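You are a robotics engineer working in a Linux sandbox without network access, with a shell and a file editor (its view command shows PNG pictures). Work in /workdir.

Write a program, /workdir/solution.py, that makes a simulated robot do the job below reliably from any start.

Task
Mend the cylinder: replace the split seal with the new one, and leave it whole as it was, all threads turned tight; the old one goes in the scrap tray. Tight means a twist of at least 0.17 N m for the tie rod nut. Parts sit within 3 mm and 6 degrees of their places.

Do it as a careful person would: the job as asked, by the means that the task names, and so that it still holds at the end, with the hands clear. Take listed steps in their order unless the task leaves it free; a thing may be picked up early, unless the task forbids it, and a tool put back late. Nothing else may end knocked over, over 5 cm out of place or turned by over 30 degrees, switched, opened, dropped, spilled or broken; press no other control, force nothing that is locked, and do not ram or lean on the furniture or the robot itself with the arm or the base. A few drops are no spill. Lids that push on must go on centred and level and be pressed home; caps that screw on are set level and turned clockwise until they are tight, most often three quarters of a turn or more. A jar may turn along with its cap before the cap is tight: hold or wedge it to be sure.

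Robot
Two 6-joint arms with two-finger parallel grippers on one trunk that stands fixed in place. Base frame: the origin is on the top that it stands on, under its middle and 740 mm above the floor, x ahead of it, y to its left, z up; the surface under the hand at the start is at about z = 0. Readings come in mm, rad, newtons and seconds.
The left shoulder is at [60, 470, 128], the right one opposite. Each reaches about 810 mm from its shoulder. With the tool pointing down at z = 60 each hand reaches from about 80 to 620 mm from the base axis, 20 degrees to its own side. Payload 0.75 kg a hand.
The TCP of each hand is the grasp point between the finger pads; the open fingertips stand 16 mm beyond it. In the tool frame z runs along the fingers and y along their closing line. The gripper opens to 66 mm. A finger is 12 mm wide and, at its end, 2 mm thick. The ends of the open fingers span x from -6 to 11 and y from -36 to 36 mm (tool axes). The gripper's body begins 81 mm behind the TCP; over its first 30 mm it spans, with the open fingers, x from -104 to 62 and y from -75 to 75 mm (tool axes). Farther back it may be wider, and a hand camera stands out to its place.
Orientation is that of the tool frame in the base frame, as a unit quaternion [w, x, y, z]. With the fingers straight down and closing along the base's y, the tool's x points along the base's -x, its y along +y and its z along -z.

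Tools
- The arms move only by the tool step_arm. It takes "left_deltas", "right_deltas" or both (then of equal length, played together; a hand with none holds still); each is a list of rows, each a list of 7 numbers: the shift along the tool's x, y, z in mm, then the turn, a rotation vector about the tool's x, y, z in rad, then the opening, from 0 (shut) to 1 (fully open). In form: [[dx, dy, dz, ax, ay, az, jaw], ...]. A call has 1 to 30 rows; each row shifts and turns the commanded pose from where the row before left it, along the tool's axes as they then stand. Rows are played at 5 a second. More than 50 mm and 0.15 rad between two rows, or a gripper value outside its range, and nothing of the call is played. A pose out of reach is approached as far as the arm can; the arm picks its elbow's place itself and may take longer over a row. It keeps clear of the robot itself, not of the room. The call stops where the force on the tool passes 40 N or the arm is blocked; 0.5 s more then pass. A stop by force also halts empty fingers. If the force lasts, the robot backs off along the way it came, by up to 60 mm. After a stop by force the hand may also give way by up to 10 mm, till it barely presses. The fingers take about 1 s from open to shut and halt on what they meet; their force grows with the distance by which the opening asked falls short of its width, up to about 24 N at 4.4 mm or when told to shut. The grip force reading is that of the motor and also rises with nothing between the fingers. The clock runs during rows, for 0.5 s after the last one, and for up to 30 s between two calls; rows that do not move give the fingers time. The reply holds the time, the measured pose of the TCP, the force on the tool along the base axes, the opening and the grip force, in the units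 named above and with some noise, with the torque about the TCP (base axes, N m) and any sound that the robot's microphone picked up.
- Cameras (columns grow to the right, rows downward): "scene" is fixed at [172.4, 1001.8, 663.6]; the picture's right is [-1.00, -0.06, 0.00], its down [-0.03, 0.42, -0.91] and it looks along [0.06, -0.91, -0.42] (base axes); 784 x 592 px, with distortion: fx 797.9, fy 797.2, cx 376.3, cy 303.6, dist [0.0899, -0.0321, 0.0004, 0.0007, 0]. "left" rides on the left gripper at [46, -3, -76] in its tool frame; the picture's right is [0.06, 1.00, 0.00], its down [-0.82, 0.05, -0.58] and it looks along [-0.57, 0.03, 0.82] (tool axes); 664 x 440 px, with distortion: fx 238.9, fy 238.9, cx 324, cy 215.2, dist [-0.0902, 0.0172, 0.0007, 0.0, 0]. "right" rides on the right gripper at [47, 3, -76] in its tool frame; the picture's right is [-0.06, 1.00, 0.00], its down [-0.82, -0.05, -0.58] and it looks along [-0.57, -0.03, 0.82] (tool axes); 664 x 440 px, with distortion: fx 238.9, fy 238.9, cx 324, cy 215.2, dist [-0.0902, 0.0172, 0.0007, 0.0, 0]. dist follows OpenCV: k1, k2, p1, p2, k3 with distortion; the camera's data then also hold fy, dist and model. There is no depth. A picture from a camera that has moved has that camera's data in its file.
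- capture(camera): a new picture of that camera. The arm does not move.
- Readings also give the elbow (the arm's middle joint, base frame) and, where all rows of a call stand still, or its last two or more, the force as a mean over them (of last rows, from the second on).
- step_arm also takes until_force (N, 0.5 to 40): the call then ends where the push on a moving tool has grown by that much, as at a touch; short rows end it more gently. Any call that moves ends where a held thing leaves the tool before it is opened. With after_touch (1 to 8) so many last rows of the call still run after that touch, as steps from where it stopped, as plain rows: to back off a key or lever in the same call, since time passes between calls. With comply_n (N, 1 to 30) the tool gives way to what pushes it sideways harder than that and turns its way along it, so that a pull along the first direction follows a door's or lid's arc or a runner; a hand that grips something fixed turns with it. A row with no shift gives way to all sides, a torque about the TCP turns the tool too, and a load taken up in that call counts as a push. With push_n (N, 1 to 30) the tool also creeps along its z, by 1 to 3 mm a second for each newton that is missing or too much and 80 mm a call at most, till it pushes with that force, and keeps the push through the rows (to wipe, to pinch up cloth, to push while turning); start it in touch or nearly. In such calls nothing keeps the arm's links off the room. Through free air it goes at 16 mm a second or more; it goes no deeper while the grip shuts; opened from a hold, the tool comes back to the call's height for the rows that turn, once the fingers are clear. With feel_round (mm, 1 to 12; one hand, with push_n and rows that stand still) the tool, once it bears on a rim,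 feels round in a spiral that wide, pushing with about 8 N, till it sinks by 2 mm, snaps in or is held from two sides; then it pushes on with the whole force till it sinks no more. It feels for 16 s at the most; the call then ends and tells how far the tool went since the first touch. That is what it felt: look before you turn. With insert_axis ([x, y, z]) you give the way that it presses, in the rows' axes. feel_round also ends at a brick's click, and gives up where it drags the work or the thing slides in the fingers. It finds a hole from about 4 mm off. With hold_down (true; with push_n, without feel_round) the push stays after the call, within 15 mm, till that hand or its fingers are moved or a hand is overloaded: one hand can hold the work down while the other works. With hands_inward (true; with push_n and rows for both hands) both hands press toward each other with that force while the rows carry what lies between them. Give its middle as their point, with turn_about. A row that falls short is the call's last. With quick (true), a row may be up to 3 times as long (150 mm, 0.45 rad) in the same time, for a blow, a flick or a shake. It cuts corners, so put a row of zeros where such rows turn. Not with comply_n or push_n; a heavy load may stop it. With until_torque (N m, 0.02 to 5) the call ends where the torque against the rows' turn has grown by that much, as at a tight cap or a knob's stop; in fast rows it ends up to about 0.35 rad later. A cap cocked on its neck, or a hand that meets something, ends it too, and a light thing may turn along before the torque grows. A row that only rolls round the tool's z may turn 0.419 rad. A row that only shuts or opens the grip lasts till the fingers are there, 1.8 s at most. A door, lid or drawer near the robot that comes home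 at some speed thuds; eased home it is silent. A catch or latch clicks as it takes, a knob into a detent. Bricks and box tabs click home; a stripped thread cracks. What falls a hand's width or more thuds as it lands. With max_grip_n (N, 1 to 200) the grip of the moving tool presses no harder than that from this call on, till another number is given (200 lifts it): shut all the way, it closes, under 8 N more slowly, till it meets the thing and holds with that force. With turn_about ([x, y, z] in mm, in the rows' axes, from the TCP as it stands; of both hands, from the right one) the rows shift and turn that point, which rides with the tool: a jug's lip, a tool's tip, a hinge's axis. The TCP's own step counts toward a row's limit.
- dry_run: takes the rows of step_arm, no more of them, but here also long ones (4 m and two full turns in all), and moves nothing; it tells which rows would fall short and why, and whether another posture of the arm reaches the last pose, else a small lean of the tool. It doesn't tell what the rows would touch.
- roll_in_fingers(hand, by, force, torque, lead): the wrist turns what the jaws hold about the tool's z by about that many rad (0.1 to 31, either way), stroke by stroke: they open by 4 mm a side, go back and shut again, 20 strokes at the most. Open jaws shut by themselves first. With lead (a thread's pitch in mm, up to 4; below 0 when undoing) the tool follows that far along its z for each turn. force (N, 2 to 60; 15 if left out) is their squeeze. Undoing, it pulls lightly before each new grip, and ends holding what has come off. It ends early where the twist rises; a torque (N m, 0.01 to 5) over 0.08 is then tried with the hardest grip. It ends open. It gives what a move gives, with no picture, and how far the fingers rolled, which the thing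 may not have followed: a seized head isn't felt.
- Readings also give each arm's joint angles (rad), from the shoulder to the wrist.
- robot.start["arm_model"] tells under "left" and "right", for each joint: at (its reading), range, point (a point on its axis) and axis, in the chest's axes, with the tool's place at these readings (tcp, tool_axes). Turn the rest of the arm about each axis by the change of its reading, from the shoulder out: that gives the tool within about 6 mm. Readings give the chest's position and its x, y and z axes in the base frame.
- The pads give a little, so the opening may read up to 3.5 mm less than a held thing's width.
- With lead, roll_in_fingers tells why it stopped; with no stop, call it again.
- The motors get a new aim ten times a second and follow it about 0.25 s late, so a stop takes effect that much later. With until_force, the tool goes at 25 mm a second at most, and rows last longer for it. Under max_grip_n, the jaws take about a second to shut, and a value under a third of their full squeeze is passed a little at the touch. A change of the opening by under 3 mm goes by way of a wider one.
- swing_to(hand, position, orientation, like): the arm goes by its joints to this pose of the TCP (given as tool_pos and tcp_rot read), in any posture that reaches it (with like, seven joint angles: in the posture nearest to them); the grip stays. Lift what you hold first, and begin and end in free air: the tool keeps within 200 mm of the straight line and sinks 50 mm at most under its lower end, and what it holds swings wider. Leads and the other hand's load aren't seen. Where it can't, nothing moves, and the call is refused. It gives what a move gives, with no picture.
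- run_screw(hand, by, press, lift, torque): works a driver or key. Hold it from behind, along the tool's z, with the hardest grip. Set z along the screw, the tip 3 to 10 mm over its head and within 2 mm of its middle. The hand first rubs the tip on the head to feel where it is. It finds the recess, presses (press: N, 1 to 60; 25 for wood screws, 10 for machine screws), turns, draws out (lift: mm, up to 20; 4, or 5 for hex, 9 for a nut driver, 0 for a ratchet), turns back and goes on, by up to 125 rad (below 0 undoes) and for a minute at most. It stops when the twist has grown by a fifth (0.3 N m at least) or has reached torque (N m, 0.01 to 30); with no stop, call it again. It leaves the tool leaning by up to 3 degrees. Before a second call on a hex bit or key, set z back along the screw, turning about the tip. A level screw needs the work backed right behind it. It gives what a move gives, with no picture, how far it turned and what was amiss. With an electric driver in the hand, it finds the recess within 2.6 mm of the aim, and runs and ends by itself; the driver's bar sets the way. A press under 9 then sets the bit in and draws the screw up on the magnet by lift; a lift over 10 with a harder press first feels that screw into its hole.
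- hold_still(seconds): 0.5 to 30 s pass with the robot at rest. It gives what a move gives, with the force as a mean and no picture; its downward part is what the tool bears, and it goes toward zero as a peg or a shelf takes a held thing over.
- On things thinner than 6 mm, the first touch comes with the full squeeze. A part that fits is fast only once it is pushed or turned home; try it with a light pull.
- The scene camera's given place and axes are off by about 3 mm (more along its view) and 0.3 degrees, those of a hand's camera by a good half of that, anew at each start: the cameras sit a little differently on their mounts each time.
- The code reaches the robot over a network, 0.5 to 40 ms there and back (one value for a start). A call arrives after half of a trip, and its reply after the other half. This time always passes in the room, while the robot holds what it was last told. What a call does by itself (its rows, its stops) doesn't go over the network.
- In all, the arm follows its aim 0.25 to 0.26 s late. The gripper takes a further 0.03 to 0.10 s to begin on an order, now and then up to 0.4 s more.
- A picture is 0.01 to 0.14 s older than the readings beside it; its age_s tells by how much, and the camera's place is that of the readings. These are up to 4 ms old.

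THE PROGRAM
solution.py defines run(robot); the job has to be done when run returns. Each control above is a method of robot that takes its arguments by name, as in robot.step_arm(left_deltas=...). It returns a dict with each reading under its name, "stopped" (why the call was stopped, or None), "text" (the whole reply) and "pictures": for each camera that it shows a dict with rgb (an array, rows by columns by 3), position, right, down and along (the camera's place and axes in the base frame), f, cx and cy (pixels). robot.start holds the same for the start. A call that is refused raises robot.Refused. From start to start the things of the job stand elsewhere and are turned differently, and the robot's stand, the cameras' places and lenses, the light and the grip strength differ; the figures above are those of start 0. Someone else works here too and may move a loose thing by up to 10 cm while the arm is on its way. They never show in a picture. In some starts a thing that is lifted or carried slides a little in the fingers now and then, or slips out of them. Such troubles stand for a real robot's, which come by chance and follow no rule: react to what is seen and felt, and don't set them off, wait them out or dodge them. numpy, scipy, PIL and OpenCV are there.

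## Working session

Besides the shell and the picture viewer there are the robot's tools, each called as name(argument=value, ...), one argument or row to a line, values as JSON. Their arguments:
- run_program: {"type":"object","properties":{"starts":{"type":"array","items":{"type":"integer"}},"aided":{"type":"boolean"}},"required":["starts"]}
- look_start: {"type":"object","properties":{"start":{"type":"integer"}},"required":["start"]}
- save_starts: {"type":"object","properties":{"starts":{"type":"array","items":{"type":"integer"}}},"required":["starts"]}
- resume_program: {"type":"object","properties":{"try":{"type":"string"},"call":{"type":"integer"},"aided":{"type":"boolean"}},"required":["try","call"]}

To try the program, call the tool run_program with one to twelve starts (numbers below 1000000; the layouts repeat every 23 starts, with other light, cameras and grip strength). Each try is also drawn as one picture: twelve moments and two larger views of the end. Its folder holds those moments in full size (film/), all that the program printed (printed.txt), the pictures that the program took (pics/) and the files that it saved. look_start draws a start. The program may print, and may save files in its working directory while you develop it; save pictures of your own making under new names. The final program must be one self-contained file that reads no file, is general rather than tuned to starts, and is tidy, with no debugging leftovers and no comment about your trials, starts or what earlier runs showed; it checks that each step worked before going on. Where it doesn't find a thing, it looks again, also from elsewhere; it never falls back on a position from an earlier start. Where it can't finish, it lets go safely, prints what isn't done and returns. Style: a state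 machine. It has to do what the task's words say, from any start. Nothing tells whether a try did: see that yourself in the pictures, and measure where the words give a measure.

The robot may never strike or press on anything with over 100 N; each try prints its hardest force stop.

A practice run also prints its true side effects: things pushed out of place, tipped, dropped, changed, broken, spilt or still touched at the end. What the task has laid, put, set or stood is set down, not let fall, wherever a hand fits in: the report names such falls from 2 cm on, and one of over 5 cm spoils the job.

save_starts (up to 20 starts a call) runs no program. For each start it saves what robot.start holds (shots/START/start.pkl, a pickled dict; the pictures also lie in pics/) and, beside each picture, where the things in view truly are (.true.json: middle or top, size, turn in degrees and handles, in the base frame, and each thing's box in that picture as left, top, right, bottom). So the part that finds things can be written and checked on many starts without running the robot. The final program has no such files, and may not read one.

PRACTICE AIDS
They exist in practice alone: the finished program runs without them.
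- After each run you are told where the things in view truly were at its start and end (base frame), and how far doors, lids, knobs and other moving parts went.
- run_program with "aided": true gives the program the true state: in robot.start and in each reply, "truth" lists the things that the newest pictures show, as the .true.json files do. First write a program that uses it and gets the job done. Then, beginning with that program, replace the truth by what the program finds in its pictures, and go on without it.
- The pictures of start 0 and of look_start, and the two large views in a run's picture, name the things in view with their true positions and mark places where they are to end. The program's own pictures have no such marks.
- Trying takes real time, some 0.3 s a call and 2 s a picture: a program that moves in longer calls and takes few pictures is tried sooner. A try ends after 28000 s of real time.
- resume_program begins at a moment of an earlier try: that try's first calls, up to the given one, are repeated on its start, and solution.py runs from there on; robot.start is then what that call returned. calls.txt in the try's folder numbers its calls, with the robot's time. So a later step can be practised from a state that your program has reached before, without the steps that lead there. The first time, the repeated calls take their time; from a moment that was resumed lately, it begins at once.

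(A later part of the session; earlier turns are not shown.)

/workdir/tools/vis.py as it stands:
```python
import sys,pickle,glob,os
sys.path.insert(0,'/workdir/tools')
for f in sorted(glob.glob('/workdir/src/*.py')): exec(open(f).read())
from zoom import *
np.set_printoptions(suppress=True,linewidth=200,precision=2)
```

```bash
cd /workdir && grep -n "==\|PRINT\|!" runs/036_start162/log.txt | sed -n 1,90p | cut -c1-170
```

```text
1:== SURVEY None call 0 t 0 cpu 0
12:== UNSCREW first nut call 17 t 29.6 cpu 12
28:== LIFT first nut call 61 t 112.4 cpu 12
31:== PARK first nut call 63 t 114.0 cpu 13
37:== UNSCREW second nut call 71 t 132.3 cpu 14
53:== LIFT second nut call 114 t 206.7 cpu 15
56:== PARK second nut call 116 t 208.2 cpu 15
62:== UNSCREW third nut call 124 t 223.4 cpu 17
78:== LIFT third nut call 167 t 299.5 cpu 17
81:== PARK third nut call 169 t 300.9 cpu 18
87:== UNSCREW fourth nut call 177 t 319.0 cpu 19
103:== LIFT fourth nut call 220 t 394.4 cpu 20
106:== PARK fourth nut call 222 t 396.0 cpu 20
112:== GRIP head call 230 t 413.7 cpu 22
122:== LIFT head call 240 t 426.5 cpu 22
129:== PARK head call 246 t 432.8 cpu 23
135:== GRIP barrel call 253 t 444.4 cpu 24
146:== LIFT barrel call 267 t 463.2 cpu 24
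153:== PARK barrel call 273 t 472.4 cpu 25
159:== GRIP split seal call 280 t 485.2 cpu 26
170:== LIFT split seal call 292 t 502.5 cpu 27
177:== SCRAP split seal call 298 t 511.5 cpu 28
183:== FETCH new seal call 306 t 531.0 cpu 29
193:== LIFT new seal call 317 t 545.4 cpu 30
195:== FIT new seal call 319 t 547.2 cpu 30
214:== FETCH barrel call 341 t 582.8 cpu 31
224:== LIFT barrel call 351 t 599.0 cpu 32
226:== FIT barrel call 353 t 600.8 cpu 32
245:== FETCH head call 374 t 629.7 cpu 34
255:== LIFT head call 383 t 643.0 cpu 34
257:== FIT head call 385 t 644.8 cpu 34
276:== FETCH first nut call 406 t 670.1 cpu 36
286:== LIFT first nut call 418 t 685.2 cpu 36
288:== FIT first nut call 420 t 687.0 cpu 36
295:== SCREW first nut call 430 t 700.7 cpu 38
303:   ! 465 ['stopped in row 13 (right hand): the torque grew by the amount asked; the commanded pose is now the measured one']
309:== FETCH second nut call 474 t 775.2 cpu 38
319:== LIFT second nut call 485 t 789.4 cpu 39
321:== FIT second nut call 487 t 791.2 cpu 39
328:== SCREW second nut call 495 t 802.3 cpu 40
336:   ! 529 ['stopped in row 13 (right hand): the torque grew by the amount asked; the commanded pose is now the measured one']
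341:== FETCH third nut call 533 t 870.3 cpu 40
351:== LIFT third nut call 541 t 882.9 cpu 41
353:== FIT third nut call 543 t 884.6 cpu 41
360:   ! 555 ['heard: thud']
361:== SCREW third nut call 555 t 899.4 cpu 43
363:   PRINT Setback: the fingers are 0 mm apart, not on the third nut.
365:== RECOVER third nut call 561 t 906.9 cpu 43
367:== SEARCH third nut call 564 t 910.5 cpu 43
381:== FETCH third nut call 572 t 929.4 cpu 47
391:== LIFT third nut call 587 t 949.7 cpu 50
393:== PARK third nut call 589 t 951.7 cpu 50
399:== FETCH third nut call 596 t 963.7 cpu 51
410:== LIFT third nut call 611 t 989.0 cpu 52
412:== PARK third nut call 613 t 990.9 cpu 52
418:== FETCH third nut call 620 t 1003.8 cpu 53
428:== LIFT third nut call 632 t 1023.5 cpu 54
430:== FIT third nut call 634 t 1025.5 cpu 55
437:== SCREW third nut call 644 t 1041.8 cpu 56
439:   PRINT Setback: the fingers are 15 mm apart, not on the third nut.
441:== RECOVER third nut call 649 t 1047.9 cpu 56
443:== SEARCH third nut call 652 t 1051.3 cpu 56
447:== FETCH fourth nut call 655 t 1058.9 cpu 57
457:== LIFT fourth nut call 663 t 1069.3 cpu 57
459:== FIT fourth nut call 665 t 1071.0 cpu 57
466:== SCREW fourth nut call 677 t 1086.3 cpu 59
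474:   ! 713 ['stopped in row 10 (right hand): the torque grew by the amount asked; the commanded pose is now the measured one']
479:== TIGHTEN first nut call 717 t 1155.9 cpu 59
522:== TIGHTEN second nut call 767 t 1219.0 cpu 59
542:== TIGHTEN third nut call 793 t 1252.1 cpu 60
594:   PRINT Setback: the twist on the third nut has only reached 0.08 N m.
596:== SCREW third nut call 854 t 1329.0 cpu 61
615:== TIGHTEN first nut call 909 t 1426.3 cpu 61
637:== TIGHTEN second nut call 935 t 1461.2 cpu 62
658:== TIGHTEN third nut call 961 t 1491.2 cpu 63
710:   PRINT Setback: the twist on the third nut has only reached 0.09 N m.
712:== SCREW third nut call 1017 t 1561.9 cpu 63
731:== TIGHTEN first nut call 1075 t 1663.4 cpu 64
750:== TIGHTEN second nut call 1101 t 1698.0 cpu 65
771:== TIGHTEN third nut call 1129 t 1730.8 cpu 65
823:   PRINT Setback: the twist on the third nut has only reached 0.09 N m.
825:== SCREW third nut call 1188 t 1804.9 cpu 66
844:== TIGHTEN first nut call 1245 t 1904.8 cpu 67
861:== TIGHTEN second nut call 1267 t 1934.7 cpu 67
884:== TIGHTEN third nut call 1295 t 1968.6 cpu 68
936:   PRINT Setback: the twist on the third nut has only reached 0.08 N m.
938:== SCREW third nut call 1354 t 2042.4 cpu 69
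957:== TIGHTEN first nut call 1410 t 2141.5 cpu 69
973:== TIGHTEN second nut call 1432 t 2170.8 cpu 70
997:== TIGHTEN third nut call 1462 t 2207.3 cpu 71
```

```bash
cd /workdir && grep -n "==\|PRINT\|!" runs/036_start168/log.txt | sed -n 1,60p | cut -c1-170
```

```text
1:== SURVEY None call 0 t 0 cpu 0
12:== UNSCREW first nut call 17 t 29.6 cpu 12
28:== LIFT first nut call 63 t 115.0 cpu 13
31:== PARK first nut call 65 t 116.5 cpu 13
32:   ! 66 ['stopped in row 12 (right hand): the held thing left the tool; the commanded pose is now the measured one']
33:   PRINT Setback: stopped in row 12 (right hand): the held thing left the tool; the commanded pose is now the measured one.
35:== RECOVER first nut call 66 t 120.6 cpu 14
37:== SEARCH first nut call 71 t 124.9 cpu 14
51:== UNSCREW second nut call 78 t 141.3 cpu 17
68:== LIFT second nut call 123 t 220.7 cpu 18
71:== PARK second nut call 125 t 222.2 cpu 18
77:== UNSCREW third nut call 133 t 237.2 cpu 19
93:== LIFT third nut call 176 t 312.1 cpu 20
96:== PARK third nut call 178 t 313.7 cpu 20
102:== UNSCREW fourth nut call 186 t 331.8 cpu 22
118:== LIFT fourth nut call 229 t 406.7 cpu 22
121:== PARK fourth nut call 231 t 408.3 cpu 23
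127:== GRIP head call 239 t 428.2 cpu 24
137:== LIFT head call 250 t 443.3 cpu 25
144:== PARK head call 256 t 449.9 cpu 25
147:   PRINT Setback: the head has left the fingers.
149:== RECOVER head call 258 t 457.2 cpu 26
150:   ! 259 ['stopped in row 1 (right hand): the held thing left the tool; the commanded pose is now the measured one']
152:== SEARCH head call 263 t 461.8 cpu 26
156:== GRIP barrel call 265 t 464.7 cpu 27
167:== LIFT barrel call 281 t 485.3 cpu 28
174:== PARK barrel call 287 t 495.1 cpu 29
180:== GRIP split seal call 295 t 511.0 cpu 30
191:== LIFT split seal call 314 t 540.6 cpu 31
198:== SCRAP split seal call 320 t 548.9 cpu 32
204:== FETCH new seal call 328 t 568.5 cpu 33
215:== LIFT new seal call 341 t 590.7 cpu 33
217:== FIT new seal call 343 t 592.7 cpu 34
236:== FETCH barrel call 367 t 625.3 cpu 35
247:== LIFT barrel call 376 t 643.9 cpu 35
249:== FIT barrel call 378 t 645.9 cpu 36
268:== FETCH head call 403 t 682.2 cpu 37
278:== LIFT head call 412 t 697.0 cpu 37
280:== FIT head call 414 t 698.8 cpu 38
299:== FETCH first nut call 436 t 726.0 cpu 39
300:   PRINT Setback: neither hand can get at the first nut.
302:== RECOVER first nut call 436 t 726.0 cpu 39
304:== SEARCH first nut call 439 t 728.6 cpu 39
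313:== FETCH first nut call 443 t 733.6 cpu 42
314:   PRINT Setback: neither hand can get at the first nut.
316:== RECOVER first nut call 443 t 733.6 cpu 42
318:== SEARCH first nut call 446 t 737.5 cpu 42
327:== FETCH first nut call 450 t 742.5 cpu 45
328:   PRINT Setback: neither hand can get at the first nut.
330:== RECOVER first nut call 450 t 742.5 cpu 46
332:== SEARCH first nut call 453 t 746.4 cpu 46
346:== FETCH first nut call 460 t 758.2 cpu 50
347:   PRINT Setback: neither hand can get at the first nut.
349:== RECOVER first nut call 460 t 758.2 cpu 50
351:== SEARCH first nut call 463 t 762.4 cpu 50
366:== FETCH first nut call 471 t 779.7 cpu 55
367:   PRINT Setback: neither hand can get at the first nut.
369:== RECOVER first nut call 471 t 779.7 cpu 55
371:== SEARCH first nut call 474 t 783.9 cpu 55
381:== FETCH first nut call 479 t 793.2 cpu 58
```

```bash
cd /workdir && sed -n 341,447p runs/036_start162/log.txt | cut -c1-260; sed -n 594,615p runs/036_start162/log.txt | cut -c1-260
```

```text
== FETCH third nut call 533 t 870.3 cpu 40
  travel r 534 535 [  59.8 -164.7   81.1] heading 33 q [1.57, -0.03, 2.13, -0.01, 1.06, 1.08] miss [ 1.9  0.1 -0.4]
  sight 536 r 0.89/342 fix [-0.4 -0.1  0.4  0.1  0.   0.1] at [  61.4 -164.8   81.1]
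  standing third nut True 0.94/49 [  60.2 -164.6    0.3  156.5    0. ] [([61.0, -164.0], [0.0, 22.0], 177.0, 0)] None
  sight 538 r 0.86/273 fix [-0.3 -0.1 -0.4 -0.   0.1  0. ] at [  60.4 -163.9   46.2]
  standing third nut True 0.92/61 [  59.9 -164.7    0.3  156.5    0. ] [([61.0, -164.0], [0.0, 22.0], 177.0, 0)] None
  settle True 0 [ 0.5  0.8 -0.1 -0.  -0.  -0. ]
  move 539 z 27.3 miss [ 0.5  0.3 -0.6 -0.1 -0.  -0. ] F [0.5 3.1 5. ]
  settle True 0 [ 0.6  0.3 -0.6 -0.1 -0.  -0. ]
  take 541 21.0 22.3 [ 1.1 -0.   9.7]
== LIFT third nut call 541 t 882.9 cpu 41
  sight 543 r 71 71 72 69 71 70 70 72 70 71 0.87/201 fix [-0.1 -0.1 -0.   0.  -0.  -0. ] at [  61.2 -166.7   67.1] load [  60.7 -167.6   40.1  156.6    0.8] slid [-0.2 -0.1  0.2  0.2 -0.8  0. ] [([61.0, -167.0], [40.0, 63.0], 176.0, 1)]
== FIT third nut call 543 t 884.6 cpu 41
  travel r 543 544 [215.2 -70.8 196.9] heading 69 q [1.21, 0.26, 1.35, -0.02, 1.57, 0.09] miss [ 0.9 -1.2 -2.4]
  sight 545 r 71 71 71 71 71 71 70 71 40 61 0.80/356 fix [ 0.5  0.1  0.3  0.   0.1 -0.1] at [216.6 -71.9 194.8] load [ 216.2  -73.4  168.3 -168.     0.5] slid [ 0.1  0.  -0.4  0.1 -0.8  0. ] [([216.0, -73.0], [168.0, 190.0], -148.0, 1)]
  sight 547 r 66 66 64 62 63 67 62 64 38 61 0.82/351 fix [ 0.3 -0.   0.   0.   0.   0. ] at [215.4 -69.8 174.9] load [ 214.8  -71.4  148.5 -167.4    0.5] slid [ 0.1 -0.  -0.2  0.   0.1  0. ] [([215.0, -71.0], [147.0, 170.0], -147.0, 1)]
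  settle True 4 [-0.1 -0.3 -0.5  0.1 -0.1  0.1]
  move 552 z 160.8 miss [ 1.2  4.9  6.6  1.6 -0.3 -0.2] F [ 3.4 11.2 16. ]
  sight 553 r 71 71 65 68 71 31 69 22 26 18 0.81/337 fix [-0.1 -0.1  0.1 -0.   0.1  0. ] at [216.6 -65.5 167.5] load [ 215.6  -67.8  142.  -167.8    4.1] slid [ 1.4 -0.  -0.9  0.1  5.7 -0. ] [([216.0, -67.0], [139.0, 166.0], -148.0, 9)]
   ! 555 ['heard: thud']
== SCREW third nut call 555 t 899.4 cpu 43
  settle True 3 [ 0.   0.5  1.  -0.3 -0.1  0.1]
   PRINT Setback: the fingers are 0 mm apart, not on the third nut.
   FAILED -> RECOVER
== RECOVER third nut call 561 t 906.9 cpu 43
  move 564 z 205.0 miss [-0.6  1.3  0.4  0.1  0.1  0.6] F [-0.4 -2.9 -7.2]
== SEARCH third nut call 564 t 910.5 cpu 43
  travel r 564 566 [ 193.  -127.9  270. ] heading 69 q [1.2, 0.04, 1.38, -0.01, 1.73, 0.08] miss [ 0.8 -1.1  1. ]
  sight 567 r 0.80/386 fix [ 0.1 -0.4 -0.1  0.1 -0.  -0. ] at [ 193.8 -129.4  270.9]
  mounted third nut 0.00/32 0.15/33 0.12/33 False rise 7.0 [ 0.   0.   7.1 -0.   0.   0. ] [([215.0, -128.0], [132.0, 154.0], 167.0, 0)] [([243.0, -100.0], [22.0, 174.0], -90.0, 0)]
  standing third nut False 11 11 0 13 12 24 13 14 5 22 8 40 9 0 0 15 17 17 8 20 16 24 22 36 14 11 10 11 11 0 4 21 8 35 9 9 26 15 4 22 4 0 19 9 23 32 20 12 8 13 22 21 11 0.00/19 [214.9 -72.1 139.    0.1   0. ] [([215.0, -128.0], [132.0, 154.0], 167.0, 0)] None
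  travel r 567 568 [ 309.8 -120.7  270. ] heading 54 q [0.95, 0.28, 1.06, -0.01, 1.82, 0.08] miss [ 1.3 -1.3 -0.8]
  sight 569 r 0.90/345 fix [ 0.2  0.2 -0.2  0.1  0.2 -0. ] at [ 311.2 -121.8  269. ]
  mounted third nut 0.00/32 0.09/33 0.09/33 False rise 7.0 [-0.1  0.2  7.8 -0.  -0.   0. ] [([215.0, -128.0], [132.0, 154.0], 167.0, 0)] [([243.0, -100.0], [22.0, 174.0], -90.0, 0)]
  standing third nut False 0 0 0 0 0 0 0 0 0 0 0 0 0 0 0 0 0 0 0 0 0 0 0 0 0 0 0 7 7 0 10 6 25 4 0 0 10 5 0 16 5 5 0 11 9 5 9 22 45 25 11 0 6 6 100 100 100 50 100 100 100 100 100 100 100 100 100 100 100 100 100 100 100 100 100 100 100 100 100 100 1.00/3 [214.9
  travel r 569 570 [ 250.2 -395.8  300. ] heading 90 q [0.37, -0.49, 1.79, 0.0, 1.84, -1.13] miss [-1.4 -1.7  0.6]
  travel l 570 571 [194.  114.2 270. ] heading -70 q [1.22, 0.09, 1.33, -0.0, 1.72, 0.02] miss [-0.9 -2.  -5.3]
  sight 572 l 0.81/451 fix [-0.3 -0.1 -0.6  0.  -0.1  0.1] at [192.9 112.1 264.1]
  mounted third nut 0.17/24 0.17/29 0.03/29 False rise 7.0 [ 0.  -0.   7.3  0.   0.  -0. ] [([215.0, -128.0], [132.0, 154.0], 167.0, 0)] [([243.0, -100.0], [22.0, 174.0], -90.0, 0)]
  standing third nut True 100 100 100 54 50 50 64 68 54 66 59 61 54 54 54 62 50 62 48 50 54 70 67 74 65 69 0.65/26 [213.1 164.9  -0.3   0.1   0. ] [([214.0, 164.0], [0.0, 22.0], 167.0, 180)] None
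== FETCH third nut call 572 t 929.4 cpu 47
  travel l 573 574 [213.2 164.8  80.7] heading -60 q [1.1, 0.07, 2.0, 0.01, 1.08, 0.09] miss [-1.6  1.3 -1.7]
  sight 575 l 0.82/146 fix [-0.2  1.3 -0.3  0.   0.   0.2] at [211.3 167.3  78.7]
  standing third nut True 0.94/49 [212.1 166.7  -2.    0.1   0. ] [([214.0, 164.0], [0.0, 22.0], 167.0, 180)] None
  sight 577 l 0.88/116 fix [-0.2  0.4 -0.3  0.  -0.   0.1] at [214.3 166.8  43.9]
  standing third nut True 0.90/61 [212.  166.9  -2.8   0.1   0. ] [([214.0, 164.0], [0.0, 22.0], 167.0, 180)] None
  settle True 4 [ 0.4  0.9 -1.6  0.2  0.1 -0. ]
  move 582 z 24.2 miss [ 0.9 -0.3 -0.8  0.2  0.1 -0. ] F [ 0.8 -1.5  5.7]
  settle True 3 [-0.2 -0.3 -1.5  0.2 -0.1 -0. ]
  take 587 21.8 21.1 [-0.2 -0.   8.8]
== LIFT third nut call 587 t 949.7 cpu 50
  sight 589 l 68 68 68 64 68 68 64 68 36 68 0.88/49 fix [ 0.1  0.1  0.  -0.  -0.   0.1] at [210.9 165.9  64.8] load [210.9 166.   38.6   0.2   0.4] slid [ 0.1  0.   0.4 -0.2 -0.7 -0. ] [([213.0, 163.0], [42.0, 64.0], 167.0, 180)]
== PARK third nut call 589 t 951.7 cpu 50
  travel l 589 590 [180.4  44.3  51.2] heading 12 q [1.28, 0.41, 1.6, 0.04, 1.12, 1.49] miss [-0.3 -1.3 -1.6]
  sight 591 l 68 68 67 66 68 68 66 67 38 66 0.96/79 fix [ 0.5 -1.5  0.4 -0.  -0.1 -0.2] at [180.6  41.5  50. ] load [180.5  41.3  23.8  71.3   0.3] slid [-0.  0.  0. -0.  0. -0.] [([182.0, 41.0], [26.0, 49.0], -122.0, 179)]
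  move 592 z 21.3 miss [ 0.8 -0.7  2.2  0.1 -0.1  0.2] F [ 0.3 -3.9 11.6]
  sight 596 l 0.89/121 fix [ 0.2 -0.2 -0.  -0.  -0.   0. ] at [182.7  43.7  64.6]
  standing third nut True 0.94/54 [181.4  43.3  -2.1  72.    0. ] [] None
== FETCH third nut call 596 t 963.7 cpu 51
  travel l 596 597 [250.2 404.2 300. ] heading -90 q [0.3, -0.5, 1.8, 0.02, 1.83, -1.23] miss [-3.3  5.1  0.7]
  travel r 598 599 [181.4  43.3  78.9] heading 12 q [1.34, 0.69, 1.05, -0.03, 1.43, 1.21] miss [ 2.4 -0.9 -5.2]
  sight 600 r 0.85/215 fix [-0.   0.7  0.5  0.   0.1 -0. ] at [183.7  43.1  74.2]
  standing third nut True 1.00/50 [181.8  43.1  -2.7  72.    0. ] [] None
  sight 602 r 0.95/74 fix [-0.1  0.2  0.1 -0.   0.   0. ] at [181.2  42.6  39.1]
  standing third nut True 0.97/62 [181.8  43.2  -3.3  72.    0. ] [] None
  settle True 0 [-0.6 -0.7 -3.6 -0.4  0.1 -0.3]
  move 603 z 23.7 miss [ 0.5 -1.3 -6.6 -0.6 -0.1 -0. ] F [0.3 2.6 2.9]
  settle False 6 [-0.8 -0.1 -0.2  0.6  0.2 -0.1]
  take 611 21.0 22.0 [-1.1  0.   9.7]
== LIFT third nut call 611 t 989.0 cpu 52
  sight 613 r 60 60 62 67 60 62 63 64 34 63 0.87/143 fix [-0.1  0.   0.3 -0.1  0.1  0. ] at [177.9  42.4  63.4] load [179.   42.6  34.8  71.7  12.7] slid [-0.2  0.1  1.9 -0.1 12.3  0.1] [([181.0, 43.0], [40.0, 62.0], -128.0, 180)]
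== PARK third nut call 613 t 990.9 cpu 52
  travel r 613 614 [  89.6 -113.2   52.8] heading 85 q [1.49, 0.04, 2.16, -0.03, 0.73, 0.09] miss [ 1.6 -0.9  3.8]
  sight 615 r 57 57 52 60 54 48 59 17 49 13 0.70/141 fix [ 0.   0.3 -0.4  0.1  0.2  0.1] at [  91.3 -113.8   56.1] load [  92.1 -105.9   28.   145.6    1.1] slid [-0.   0.   0.5 -0.   1.7  0. ] [([92.0, -108.0], [31.0, 59.0], -54.0, 167)]
  move 616 z 23.0 miss [-2.3  1.4  0.9  0.4  0.1 -0.2] F [0.5 1.7 9. ]
  sight 620 r 0.71/163 fix [ 0.3 -0.4 -0.1  0.1  0.1  0. ] at [  84.8 -112.6   68.6]
  standing third nut True 1.00/54 [  86.7 -107.6   -3.9  145.3    0. ] [([87.0, -107.0], [0.0, 22.0], -57.0, 180)] None
== FETCH third nut call 620 t 1003.8 cpu 53
  travel r 621 623 [  86.7 -107.6   77.1] heading -135 q [1.5, 0.14, 1.93, -0.02, 1.08, -2.35] miss [ 2.3 -1.3 -0.6]
  sight 624 r 0.92/102 fix [-0.5  0.5  0.4 -0.2 -0.1 -0. ] at [  88.5 -108.3   76.9]
  standing third nut True 0.90/49 [  86.9 -106.8   -2.8  145.3    0. ] [([87.0, -107.0], [0.0, 22.0], -57.0, 180)] None
  sight 626 r 0.78/72 fix [-0.5 -0.1 -0.1  0.   0.  -0.1] at [  88.  -107.    42.3]
  standing third nut True 0.90/61 [  86.5 -106.9   -3.4  145.3    0. ] [([87.0, -107.0], [0.0, 22.0], -57.0, 180)] None
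  settle True 3 [ 0.4 -0.3 -1.6 -0.1  0.1 -0.5]
  move 630 z 23.6 miss [-0.2 -0.6  0.1 -0.2  0.2  0.2] F [0.9 2.9 4.4]
  settle True 0 [-0.2 -0.6  0.1 -0.2  0.2  0.2]
  take 632 21.7 22.1 [ 1.8 -0.  10.4]
== LIFT third nut call 632 t 1023.5 cpu 54
  sight 634 r 62 62 61 61 62 62 62 61 35 63 0.81/81 fix [ 0.1  0.2  0.   0.  -0.   0. ] at [  85.5 -108.5   66.4] load [  86.2 -107.8   38.9  145.5    1.4] slid [-0.6 -0.1  0.1  0.1 -1.2  0. ] [([87.0, -108.0], [43.0, 65.0], -57.0, 180)]
== FIT third nut call 634 t 1025.5 cpu 55
  travel r 634 636 [215.5 -70.5 197.5] heading 69 q [1.2, 0.26, 1.34, -0.01, 1.57, 0.08] miss [ 1.9 -0.5 -2. ]
  sight 637 r 63 63 59 62 63 60 55 63 35 60 0.76/348 fix [ 0.6 -0.   0.2  0.1  0.  -0. ] at [218.  -71.  195.6] load [217.3 -72.6 168.1 -11.7   0.4] slid [-0.  -0.   0.1 -0.1 -0.2 -0. ] [([217.0, -72.0], [172.0, 194.0], 146.0, 179)]
  sight 639 r 55 55 57 55 56 56 54 56 38 56 0.83/352 fix [ 0.1 -0.2 -0.  -0.1  0.   0. ] at [215.1 -69.1 175.8] load [214.4 -70.8 148.5 -11.4   0.3] slid [ 0.2  0.  -0.2 -0.1  0.2 -0. ] [([214.0, -70.0], [152.0, 174.0], 146.0, 179)]
  settle True 1 [-0.5  0.  -2.8 -0.2  0.2 -0. ]
  move 641 z 161.9 miss [ 0.9 -0.2  0.1 -0.1  0.  -0.1] F [1.1 3.1 4.7]
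  sight 642 r 57 57 58 55 55 52 54 53 28 51 0.77/337 fix [ 0.1 -0.   0.   0.   0.   0. ] at [216.5 -70.4 161.9] load [215.9 -72.3 134.7 -11.3   0.3] slid [-0.  -0.  -0.1 -0.1 -0.4 -0. ] [([216.0, -72.0], [138.0, 160.0], 146.0, 179)]
== SCREW third nut call 644 t 1041.8 cpu 56
  settle True 2 [ 0.1  0.4  0.1  0.  -0.1  0.2]
   PRINT Setback: the fingers are 15 mm apart, not on the third nut.
   FAILED -> RECOVER
== RECOVER third nut call 649 t 1047.9 cpu 56
  move 652 z 205.0 miss [-0.8 -0.3 -0.6 -0.5 -0.1  0.6] F [-1.6 -1.2 -6.9]
== SEARCH third nut call 652 t 1051.3 cpu 56
  travel r 652 654 [ 193.  -127.9  270. ] heading 69 q [1.21, 0.04, 1.38, -0.02, 1.74, 0.08] miss [-0.3 -0.8  0.7]
  sight 655 r 0.77/382 fix [ 0.1 -0.1 -0.1  0.2  0.  -0.1] at [ 192.8 -128.8  270.6]
  mounted third nut 0.97/32 0.78/32 0.36/33 True rise 0.0 [-0.2 -0.3 -3.1  0.2 -0.2  0. ] [([215.0, -72.0], [132.0, 154.0], 145.0, 180)] [([243.0, -100.0], [22.0, 174.0], -90.0, 0)]
== FETCH fourth nut call 655 t 1058.9 cpu 57
   PRINT Setback: the twist on the third nut has only reached 0.08 N m.
   FAILED -> SCREW
== SCREW third nut call 854 t 1329.0 cpu 61
  travel r 855 857 [214.9 -72.1 205. ] heading 69 q [1.2, 0.24, 1.34, -0.01, 1.58, 0.08] miss [0.4 0.  0. ]
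  sight 858 r 0.81/361 fix [ 0.2  0.  -0.1  0.1 -0.   0. ] at [215.5 -72.  205. ]
  sight 860 r 0.82/382 fix [-0.2 -0.1 -0.2 -0.   0.1 -0.1] at [215.2 -72.1 177.9]
  settle True 0 [ 0.3  0.  -0.1  0.2 -0.2 -0.1]
  move 861 z 159.0 miss [-0.   0.3  0.1 -0.1 -0.  -0.2] F [0.3 2.7 5.9]
  settle True 0 [ 0.   0.3  0.1 -0.1 -0.  -0.2]
  roll 865 5.70 5.69 M 0.04 w 21.0 g 22.0 [214.4 -76.4 159.2]
  roll 870 5.70 5.69 M 0.02 w 21.1 g 21.9 [214.2 -76.  159.9]
  roll 875 5.70 5.69 M -0.01 w 21.1 g 22.0 [214.9 -76.1 160.3]
  roll 880 5.70 5.69 M -0.04 w 21.1 g 22.1 [214.3 -76.2 160.8]
  roll 885 5.70 5.69 M -0.02 w 21.3 g 22.3 [214.7 -75.9 160.9]
  roll 890 5.70 5.69 M 0.00 w 21.0 g 22.5 [214.3 -76.2 161.2]
  roll 895 5.70 5.68 M 0.03 w 20.9 g 22.5 [215.2 -76.5 161.6]
  roll 900 5.70 5.68 M 0.01 w 21.0 g 21.8 [215.1 -76.7 161.6]
  roll 905 5.70 5.69 M 0.04 w 20.9 g 21.5 [215.3 -76.7 161.7]
  move 907 z 178.1 miss [-0.5 -0.5  0.9 -0.2  0.  -0. ] F [ 0.  -1.5 -7.5]
  sight 908 r 0.79/449 fix [ 0.1 -0.1 -0.  -0.1 -0.1  0. ] at [214.5 -72.6 179. ]
  mounted third nut 0.90/60 0.90/60 0.55/66 True rise 0.0 [ 0.2 -0.1 -3.7  0.  -0.3  0. ] [([215.0, -72.0], [132.0, 154.0], -129.0, 180)] [([243.0, -100.0], [22.0, 174.0], -90.0, 0)]
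== TIGHTEN first nut call 909 t 1426.3 cpu 61
```

```bash
cd /workdir && sed -n 28,51p runs/036_start168/log.txt | cut -c1-260; sed -n 299,313p runs/036_start168/log.txt | cut -c1-260; echo; grep -n -B3 -A3 "PRINT" runs/036_start166/log.txt | cut -c1-240 | sed -n 1,60p
```

```text
== LIFT first nut call 63 t 115.0 cpu 13
  move 64 z 195.0 miss [ 0.2  0.3 -1.4 -0.1  0.1  0.1] F [-0.4 -2.1 -8.1]
  sight 65 r 55 55 59 54 56 59 53 57 38 29 0.86/401 fix [ 0.1 -0.1 -0.1 -0.1 -0.2 -0.1] at [272.1 -71.1 193.5] load [271.4 -71.9 165.9  -0.1   1.6] slid [-0.  -0.1 -1.4 -0.  -1.5  0. ] [([271.0, -72.0], [165.0, 188.0], 14.0, 0)]
== PARK first nut call 65 t 116.5 cpu 13
   ! 66 ['stopped in row 12 (right hand): the held thing left the tool; the commanded pose is now the measured one']
   PRINT Setback: stopped in row 12 (right hand): the held thing left the tool; the commanded pose is now the measured one.
   FAILED -> RECOVER
== RECOVER first nut call 66 t 120.6 cpu 14
  move 71 z 243.3 miss [ 0.1  0.1  0.1  0.   0.  -0.1] F [ -5.1 -10.6  -6.9]
== SEARCH first nut call 71 t 124.9 cpu 14
  travel r 71 72 [ 191.4 -155.9  270. ] heading 66 q [1.12, -0.05, 1.5, 0.07, 1.74, 0.07] miss [ 2.8  0.2 -4.3]
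  sight 73 r 0.79/391 fix [-0.6  0.1 -0.4  0.1  0.1  0.1] at [ 193.6 -155.6  265.3]
  mounted first nut 0.22/23 0.16/25 0.00/25 False rise -110.0 [ 0.2  0.2  1.5 -0.   0.   0. ] [([271.0, -128.0], [132.0, 154.0], -90.0, 0)] [([243.0, -100.0], [22.0, 174.0], -90.0, 0)]
  standing first nut False 0 0 0 0 0 0 0 0 0 0 0 0 0 0 0 0 0 0 0 0 0 0 0 0 0 0 0 17 17 17 25 7 15 27 28 31 23 23 8 33 21 31 40 31 19 14 36 23 18 18 23 46 38 17 15 15 10 9 13 4 20 16 13 22 26 22 28 12 22 29 16 40 18 22 23 10 5 45 17 30 0.09/23 [ 215.5 -101.    
  travel r 73 74 [ 308.1 -147.9  270. ] heading 51 q [0.87, 0.19, 1.18, 0.06, 1.8, 0.08] miss [ 3.2  0.5 -0.2]
  sight 75 r 0.87/411 fix [ 0.3 -0.1 -0.2  0.   0.   0. ] at [ 311.6 -147.5  269.6]
  mounted first nut 0.00/32 0.14/29 0.11/28 False rise -110.0 [-0.   0.   7.2 -0.  -0.   0. ] [([271.0, -128.0], [132.0, 154.0], -90.0, 0)] [([243.0, -100.0], [22.0, 174.0], -90.0, 0)]
  standing first nut False 0 0 0 0 0 0 0 0 0 0 0 0 0 0 0 0 0 0 0 0 0 0 0 0 0 0 0 48 43 42 60 40 54 60 48 46 46 50 52 58 46 40 58 58 61 50 54 46 64 65 57 43 44 0.54/24 [ 215.5 -101.    22.   -38.4  180. ] [([337.0, -96.0], [-5.0, 27.0], -91.0, 90)] None
  travel r 75 76 [ 247.2 -391.9  300. ] heading 90 q [0.34, -0.47, 1.79, 0.07, 1.85, -1.13] miss [ 1.2 -0.1 -2.1]
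  travel l 76 77 [195.6  85.6 270. ] heading -71 q [1.24, 0.21, 1.18, -0.02, 1.78, 0.02] miss [-1.1 -3.3 -2.5]
  sight 78 l 0.81/472 fix [-0.7 -0.7 -0.1 -0.   0.1 -0. ] at [193.8  81.6 267.4]
  mounted first nut 0.28/29 0.00/30 0.00/29 False rise -110.0 [-0.1 -0.1  0.3  0.  -0.   0. ] [([271.0, -128.0], [132.0, 154.0], -90.0, 0)] [([243.0, -100.0], [22.0, 174.0], -90.0, 0)]
  standing first nut True 65 60 57 68 50 52 65 59 57 90 57 71 68 68 64 70 77 68 67 56 83 70 77 65 54 58 0.36/25 [347.8 -95.5  11.1 179.9  90. ] [([337.0, -96.0], [-5.0, 27.0], -91.0, 90)] None
== UNSCREW second nut call 78 t 141.3 cpu 17
== FETCH first nut call 436 t 726.0 cpu 39
   PRINT Setback: neither hand can get at the first nut.
   FAILED -> RECOVER
== RECOVER first nut call 436 t 726.0 cpu 39
  move 439 z 208.4 miss [ 0.1  0.   0.2  0.  -0.  -0. ] F [-0.2  0.2 -2.5]
== SEARCH first nut call 439 t 728.6 cpu 39
  travel r 439 440 [ 310.5 -142.5  270. ] heading 52 q [0.88, 0.2, 1.16, 0.07, 1.8, 0.08] miss [-0.5  0.3  2.4]
  sight 441 r 0.84/364 fix [ 0.   0.1 -0.2  0.1  0.   0. ] at [ 310.1 -142.1  272.2]
  mounted first nut 0.00/28 0.16/25 0.16/25 False rise -120.9 [ 0.   0.2  7.8 -0.   0.   0. ] [([337.0, -96.0], [-5.0, 27.0], -91.0, 90)] [([243.0, -100.0], [22.0, 174.0], -90.0, 0)]
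  standing first nut False 33 33 29 37 11 11 22 12 15 38 36 9 15 23 22 8 22 9 25 17 35 20 4 5 30 30 17 5 5 0 20 14 0 14 18 14 19 24 4 14 5 0 17 19 9 13 25 17 9 26 18 0 38 22 48 57 42 56 56 62 40 52 42 46 50 52 42 46 40 62 62 61 50 58 52 64 61 41 52 40 0.65/23 
  travel r 441 442 [ 387.3 -174.3  270. ] heading 41 q [0.69, 0.34, 0.96, 0.07, 1.88, 0.08] miss [ 2.  -0.9 -0.6]
  sight 443 r 0.83/324 fix [-0.2 -0.1  0.4 -0.  -0.   0.1] at [ 389.1 -175.3  269.8]
  mounted first nut 0.00/30 0.13/31 0.00/33 False rise -120.9 [ 0.1 -0.2  5.8  0.   0.  -0. ] [([337.0, -96.0], [-5.0, 27.0], -91.0, 90)] [([243.0, -100.0], [22.0, 174.0], -90.0, 0)]
  standing first nut True 71 76 71 62 52 32 69 48 40 56 46 42 70 50 54 78 62 46 65 62 46 57 62 57 76 45 58 38 38 29 32 21 7 21 36 29 29 27 23 16 8 15 39 29 21 17 17 25 21 17 17 36 13 0.36/25 [ 336.5 -101.4    0.1  179.9    0. ] [([337.0, -96.0], [-5.0, 27.0], 
== FETCH first nut call 443 t 733.6 cpu 42

215-  travel l 348 350 [237.6 -94.2 210.4] heading -45 q [1.44, 0.36, 1.44, -0.9, 0.69, 1.2] miss [-1.5  0.7 -2. ]
216-  sight 351 l 0.86/174 0.59/73 fix [-2.4 -0.3  0.3 -0.3  0.5 -0.2] at [233.7 -93.8 208.7] load [239.3 -99.9 188.4  39.3   0.5] slid [ 1.4 -0.1  1.3  0.   0.4 -0.2] [([242.0, -101.0], [186.0, 201.0], -66.0, 1)]
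217-  sight 353 l 0.83/174 0.39/92 0.39/92 fix [0. 0. 0. 0. 0. 0.] at [238.4 -93.5 199.2] load [244.1 -99.6 178.9  39.4   0.3] slid [ 0.  -0.1 -0.   0.   0.  -0.1] [([247.0, -101.0], [176.0, 191.0], -66.0, 1)]
218:   PRINT Setback: the cylinder is not seen as it should be.
219-   FAILED -> RECOVER
220-== RECOVER new seal call 353 t 609.1 cpu 32
221-== LIFT new seal call 354 t 610.1 cpu 32
--
243-  travel l 374 376 [237.5 -94.  211.9] heading -45 q [1.44, 0.37, 1.42, -0.88, 0.71, 1.17] miss [-0.2 -0.7  1. ]
244-  sight 377 l 0.86/173 0.58/59 fix [-0.4 -0.2  0.  -0.1  0.1  0. ] at [236.9 -94.9 212.9] load [ 242.2 -100.6  192.9   39.4    0.3] slid [ 0.4  0.  -0.2  0.   0.3 -0.3] [([245.0, -102.0], [190.0, 205.0], -67.0, 1)]
245-  sight 379 l 0.86/173 0.41/91 0.41/91 fix [0. 0. 0. 0. 0. 0.] at [238.8 -93.7 199.2] load [244.4 -99.  179.2  39.3   0.2] slid [ 0.1  0.3 -0.1  0.   0.1 -0. ] [([247.0, -101.0], [177.0, 192.0], -67.0, 1)]
246:   PRINT Setback: the cylinder is not seen as it should be.
247-   FAILED -> RECOVER
248-== RECOVER new seal call 379 t 649.6 cpu 35
249-== LIFT new seal call 380 t 650.4 cpu 35
--
270-== FIT new seal call 401 t 678.3 cpu 37
271-  travel l 401 403 [236.9 -93.7 211.4] heading -45 q [1.43, 0.36, 1.42, -0.85, 0.71, 1.15] miss [-0.8  0.9 -0.9]
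272-  sight 404 l 0.86/173 0.45/71 0.45/71 fix [0. 0. 0. 0. 0. 0.] at [236.1 -92.8 210.5] load [241.4 -98.7 191.   39.6   0.5] slid [ 0.6 -0.3 -0.6  0.   0.4 -0.2] [([244.0, -100.0], [188.0, 203.0], -67.0, 1)]
273:   PRINT Setback: the cylinder is not seen as it should be.
274-   FAILED -> RECOVER
275-== RECOVER new seal call 404 t 688.5 cpu 38
276-== LIFT new seal call 405 t 689.3 cpu 38
--
295-== FIT new seal call 429 t 721.4 cpu 40
296-  travel l 429 431 [237.1 -93.9 210.9] heading -45 q [1.44, 0.36, 1.42, -0.87, 0.71, 1.17] miss [-1.4  0.1  0.1]
297-  sight 432 l 0.90/173 0.48/66 0.48/66 fix [0. 0. 0. 0. 0. 0.] at [235.7 -93.8 211. ] load [241.  -99.5 191.9  39.7   0.3] slid [ 0.6 -0.3 -0.5  0.   0.5 -0.2] [([244.0, -101.0], [189.0, 205.0], -67.0, 1)]
298:   PRINT Setback: the cylinder is not seen as it should be.
299-   FAILED -> RECOVER
300-== RECOVER new seal call 432 t 731.3 cpu 40
301-== LIFT new seal call 433 t 732.2 cpu 40
--
321-  travel l 454 456 [237.8 -94.5 210.4] heading -45 q [1.43, 0.38, 1.39, -0.83, 0.73, 1.13] miss [-1.  -1.5 -1.9]
322-  sight 457 l 0.94/174 0.52/71 fix [-0.1  0.1 -0.  -0.   0.  -0.1] at [236.7 -95.9 208.5] load [ 242.2 -101.4  187.4   40.1    1.4] slid [ 2.  -0.1  1.8  0.2 -1.6 -0.8] [([245.0, -103.0], [185.0, 200.0], -70.0, 1)]
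323-  sight 459 l 55 55 23 54 91 50 58 91 47 34 45 0.45/89 fix [0. 0. 0. 0. 0. 0.] at [238.6 -94.3 199.6] load [243.6 -99.3 172.   40.2   1.5] slid [ 5.   0.1  3.7  0.  -1.6 -0. ] [([246.0, -101.0], [169.0, 185.0], -70.0, 1)]
324:   PRINT Setback: the cylinder is not seen as it should be.
325-   FAILED -> RECOVER
326-== RECOVER new seal call 459 t 772.5 cpu 43
327-== LIFT new seal call 460 t 773.5 cpu 43
--
329-  sight 462 l 0.90/186 0.44/68 fix [0. 0. 0. 0. 0. 0.] at [238.9 -94.9 213.3] load [243.4 -99.1 185.7  39.8   0.3] slid [ 0.1  0.1 -0.3 -0.   0.1  0. ] [([246.0, -101.0], [183.0, 198.0], -70.0, 1)]
330-== PARK new seal call 462 t 775.0 cpu 43
331-   ! 463 ['heard: thud', 'stopped in row 6 (left hand): the held thing left the tool; the commanded pose is now the measured one']
332:   PRINT Setback: stopped in row 6 (left hand): the held thing left the tool; the commanded pose is now the measured one.
333-   FAILED -> RECOVER
334-== RECOVER new seal call 463 t 777.7 cpu 44
335-  move 468 z 255.1 miss [-0.1 -0.  -0.1  0.  -0.  -0. ] F [-0.1  2.6  0.4]
--
757-  move 1076 z 178.0 miss [-1.  -0.7  1.   0.  -0.2 -2. ] F [ 0.8 -0.1 -7.3]
758-  sight 1077 r 0.88/458 fix [-0.1  0.  -0.1  0.1  0.1 -0. ] at [ 270.  -128.5  178.9]
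759-== FINISH fourth nut call 1078 t 1615.4 cpu 64
760:   PRINT The cylinder has its new seal and is whole and tight; the split seal is in the scrap tray.
761-  travel r 1078 1079 [ 241.6 -390.2  300. ] heading 90 q [0.41, -0.52, 1.81, 0.0, 1.84, -1.14] miss [-2.1 -2.8  1.9]
762-END 1079 1618.6 64.210273743
```

```bash
cd /workdir && cat tools/ov.py; cat tools/replay.py; cat tools/regress.py; ls tools
```

```text
from vis import *
def load(run,n):
    pic,cam,tool,op,C,parts,truth=pickle.load(open(f'/workdir/runs/{run}/view{n}.pkl','rb'))
    pic['rgb']=cv2.imdecode(pic['rgb'],1)
    v=View(pic); v.camera=cam; Fingers(op).hide(v,tool); return v,tool,C,parts,truth
def draw(v,bodies,box=(0,0,664,440),sc=1,gamma=.7):
    d=[(v.project(apply(T,visible_edges(v,S,T,[b for b in bodies if b[0] is not S])[:,:3])),c) for (S,T),c in zip(bodies,[(0,0,255),(0,255,0),(255,0,255),(255,255,0)]*3)]
    return zoom(v.rgb,box,sc,gamma,0,d)
if __name__=='__main__':
    ims=[]
    for a in sys.argv[2:]:
        if '_' in a: run=a; continue
        v=load(run,a)[0]; ims.append(cv2.putText(zoom(v.rgb,(0,0,664,440),float(sys.argv[1]),.7,0),a,(5,15),0,.5,(0,255,255)))
    tile(ims,2 if len(ims)<5 else 3,'/workdir/v/a.png')
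"""Replays saved views through the present see_mounted / see_standing. Args: run state_call view [view...]"""
import sys,glob,pickle,gzip,time,re,os
from ov import *
cv2.setNumThreads(1)
class Rb:
    class Refused(Exception): pass
import vis
class U(pickle.Unpickler):
    def persistent_load(s,k): return Rb if k=='robot' else eval(k)
    def find_class(s,m,n): return globals()[n] if n in ('Job','Cell','Planner','Part','Arm','Chain','PoseError','Room') else super().find_class(m,n)
def undump(name): return U(gzip.open(name,'rb')).load()
FITS=[]
_F=Fit.__init__
def _i(s,*a,**k): _F(s,*a,**k); FITS.append(s)
Fit.__init__=_i
def states(run):
    st=None
    for l in open(f'/workdir/runs/{run}/log.txt'):
        if l.startswith('=='): w=l.split(); st=(w[1],int(w[w.index('call')+1]))
        m=re.match(r'  sight (\d+)',l)
        if m and st: yield st,int(m.group(1))
def truth_of(part,truth,near):
    nm='tie rod nut' if part.kind is NUT_KIND else part.name
    L=sorted([t for t in truth if nm in t['name'] and 'centre' in t],key=lambda t:np.linalg.norm(np.array(t['centre'][:2])-near[:2]))
    return L[0] if L else None
def one(run,n,what):
    (name,n0)=dict((b,a) for a,b in states(run))[n]
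    job,_=undump(f'/workdir/runs/{run}/state{n0}.pkl'); c=job.cell; p=job.part; v,tool,C,parts,truth=load(run,n); FITS.clear(); t=time.process_time()
    if what=='m': ok=c.see_mounted(v,p,(0,p.kind.rest,*p.kind.gates) if name=='SEARCH' else (p.rise,))
    else: ok=c.see_standing([v],p,450 if name=='SEARCH' else 130)
    mid=p.middle[:3,3]+getattr(c,'shift',0); tr=truth_of(p,truth,mid)
    print(run,n,name,p.name,ok,mid.round(),'lean %.0f az %.0f'%(np.degrees(lean_of(p.pose)),np.degrees(azimuth(p.pose))),'truth',tr and (tr['centre'],tr['tilt'],tr['yaw']),'best',sorted([round(f.support,2) for f in FITS if f.count>15])[-3:],len(FITS),'%.1fs'%(time.process_time()-t),flush=True)
    return v,p,c
if __name__=='__main__':
    for a in sys.argv[1:]:
        if '_' in a: run=a
        elif a in 'ms': what=a
        else: one(run,int(a),what)
"""Replays the bench looks (PARK, FETCH) and mounted looks of finished runs through the present code; prints the odd ones."""
import sys; from replay import *
import io,contextlib
tot=bad=0
for run in sys.argv[1:]:
    L=open(f'/workdir/runs/{run}/log.txt').read().split('\n'); st=None; job=None
    for k,l in enumerate(L):
        if l.startswith('=='): w=l.split(); st=(w[1],int(w[w.index('call')+1])); job=None
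        m=re.match(r'  sight (\d+)',l)
        if not m or not st or st[0]=='SURVEY': continue
        nxt=next((x for x in L[k+1:k+3] if not x.startswith('  move')),'')
        what='s' if nxt.startswith('  standing') else 'm' if nxt.startswith('  mounted') else None
        if not what: continue
        if job is None: job,_=undump(f'/workdir/runs/{run}/state{st[1]}.pkl')
        c=job.cell; p=job.part; v,tool,C,parts,truth=load(run,int(m.group(1))); c.held=None
        for q,(nm,wh,T) in zip(c.parts,parts): q.where=Where[wh]; q.pose=T
        was='True' in nxt.split('[')[0]; FITS.clear()
        if what=='s': ok=c.see_standing([v],p,{'PARK':60,'FETCH':130}.get(st[0],450))
        else: ok=c.see_mounted(v,p,(0,p.kind.rest,*p.kind.gates) if st[0]=='SEARCH' else (0,THREAD/2,THREAD) if p.kind is NUT_KIND else (p.rise,))
        mid=p.middle[:3,3]+getattr(c,'shift',0); tr=truth_of(p,truth,mid); tot+=1
        err=np.array(tr['centre'])-mid if tr else np.zeros(3)
        if p.kind is HEAD_KIND: err[:2]=max(0,np.hypot(*err[:2])-6)
        if ok!=was or ok and (abs(err).max()>4.5 or (tr and abs(np.degrees(lean_of(p.pose))-tr['tilt'])>30)):
            bad+=1; print(run,m.group(1),st[0],what,p.name,ok,'was',was,err.round(),'lean %.0f'%np.degrees(lean_of(p.pose)),tr and tr['tilt'],sorted([round(f.support,2) for f in FITS if f.count>15])[-3:],flush=True)
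print('total',tot,'odd',bad)
__pycache__
an1.py
an2.py
an3.py
an4.py
base.py
build.py
bundle.py
cal1.py
cal2.py
cal3.py
cal_finger.py
cands.py
edit.py
heldfit.py
heldfit2.py
inv1.py
kin.py
ls_truth.py
lying.py
lying2.py
lying3.py
lying4.py
lying5.py
lying6.py
lying7.py
mock.py
mocks.sh
mont.py
movers.py
nutfit.py
nutfit2.py
nutfit3.py
nutzoom.py
ov.py
regress.py
replay.py
surv.py
t10.py
t12.py
t13.py
t14.py
t51.py
t52.py
t53.py
t7.py
t8.py
t9.py
vis.py
zoom.py
```

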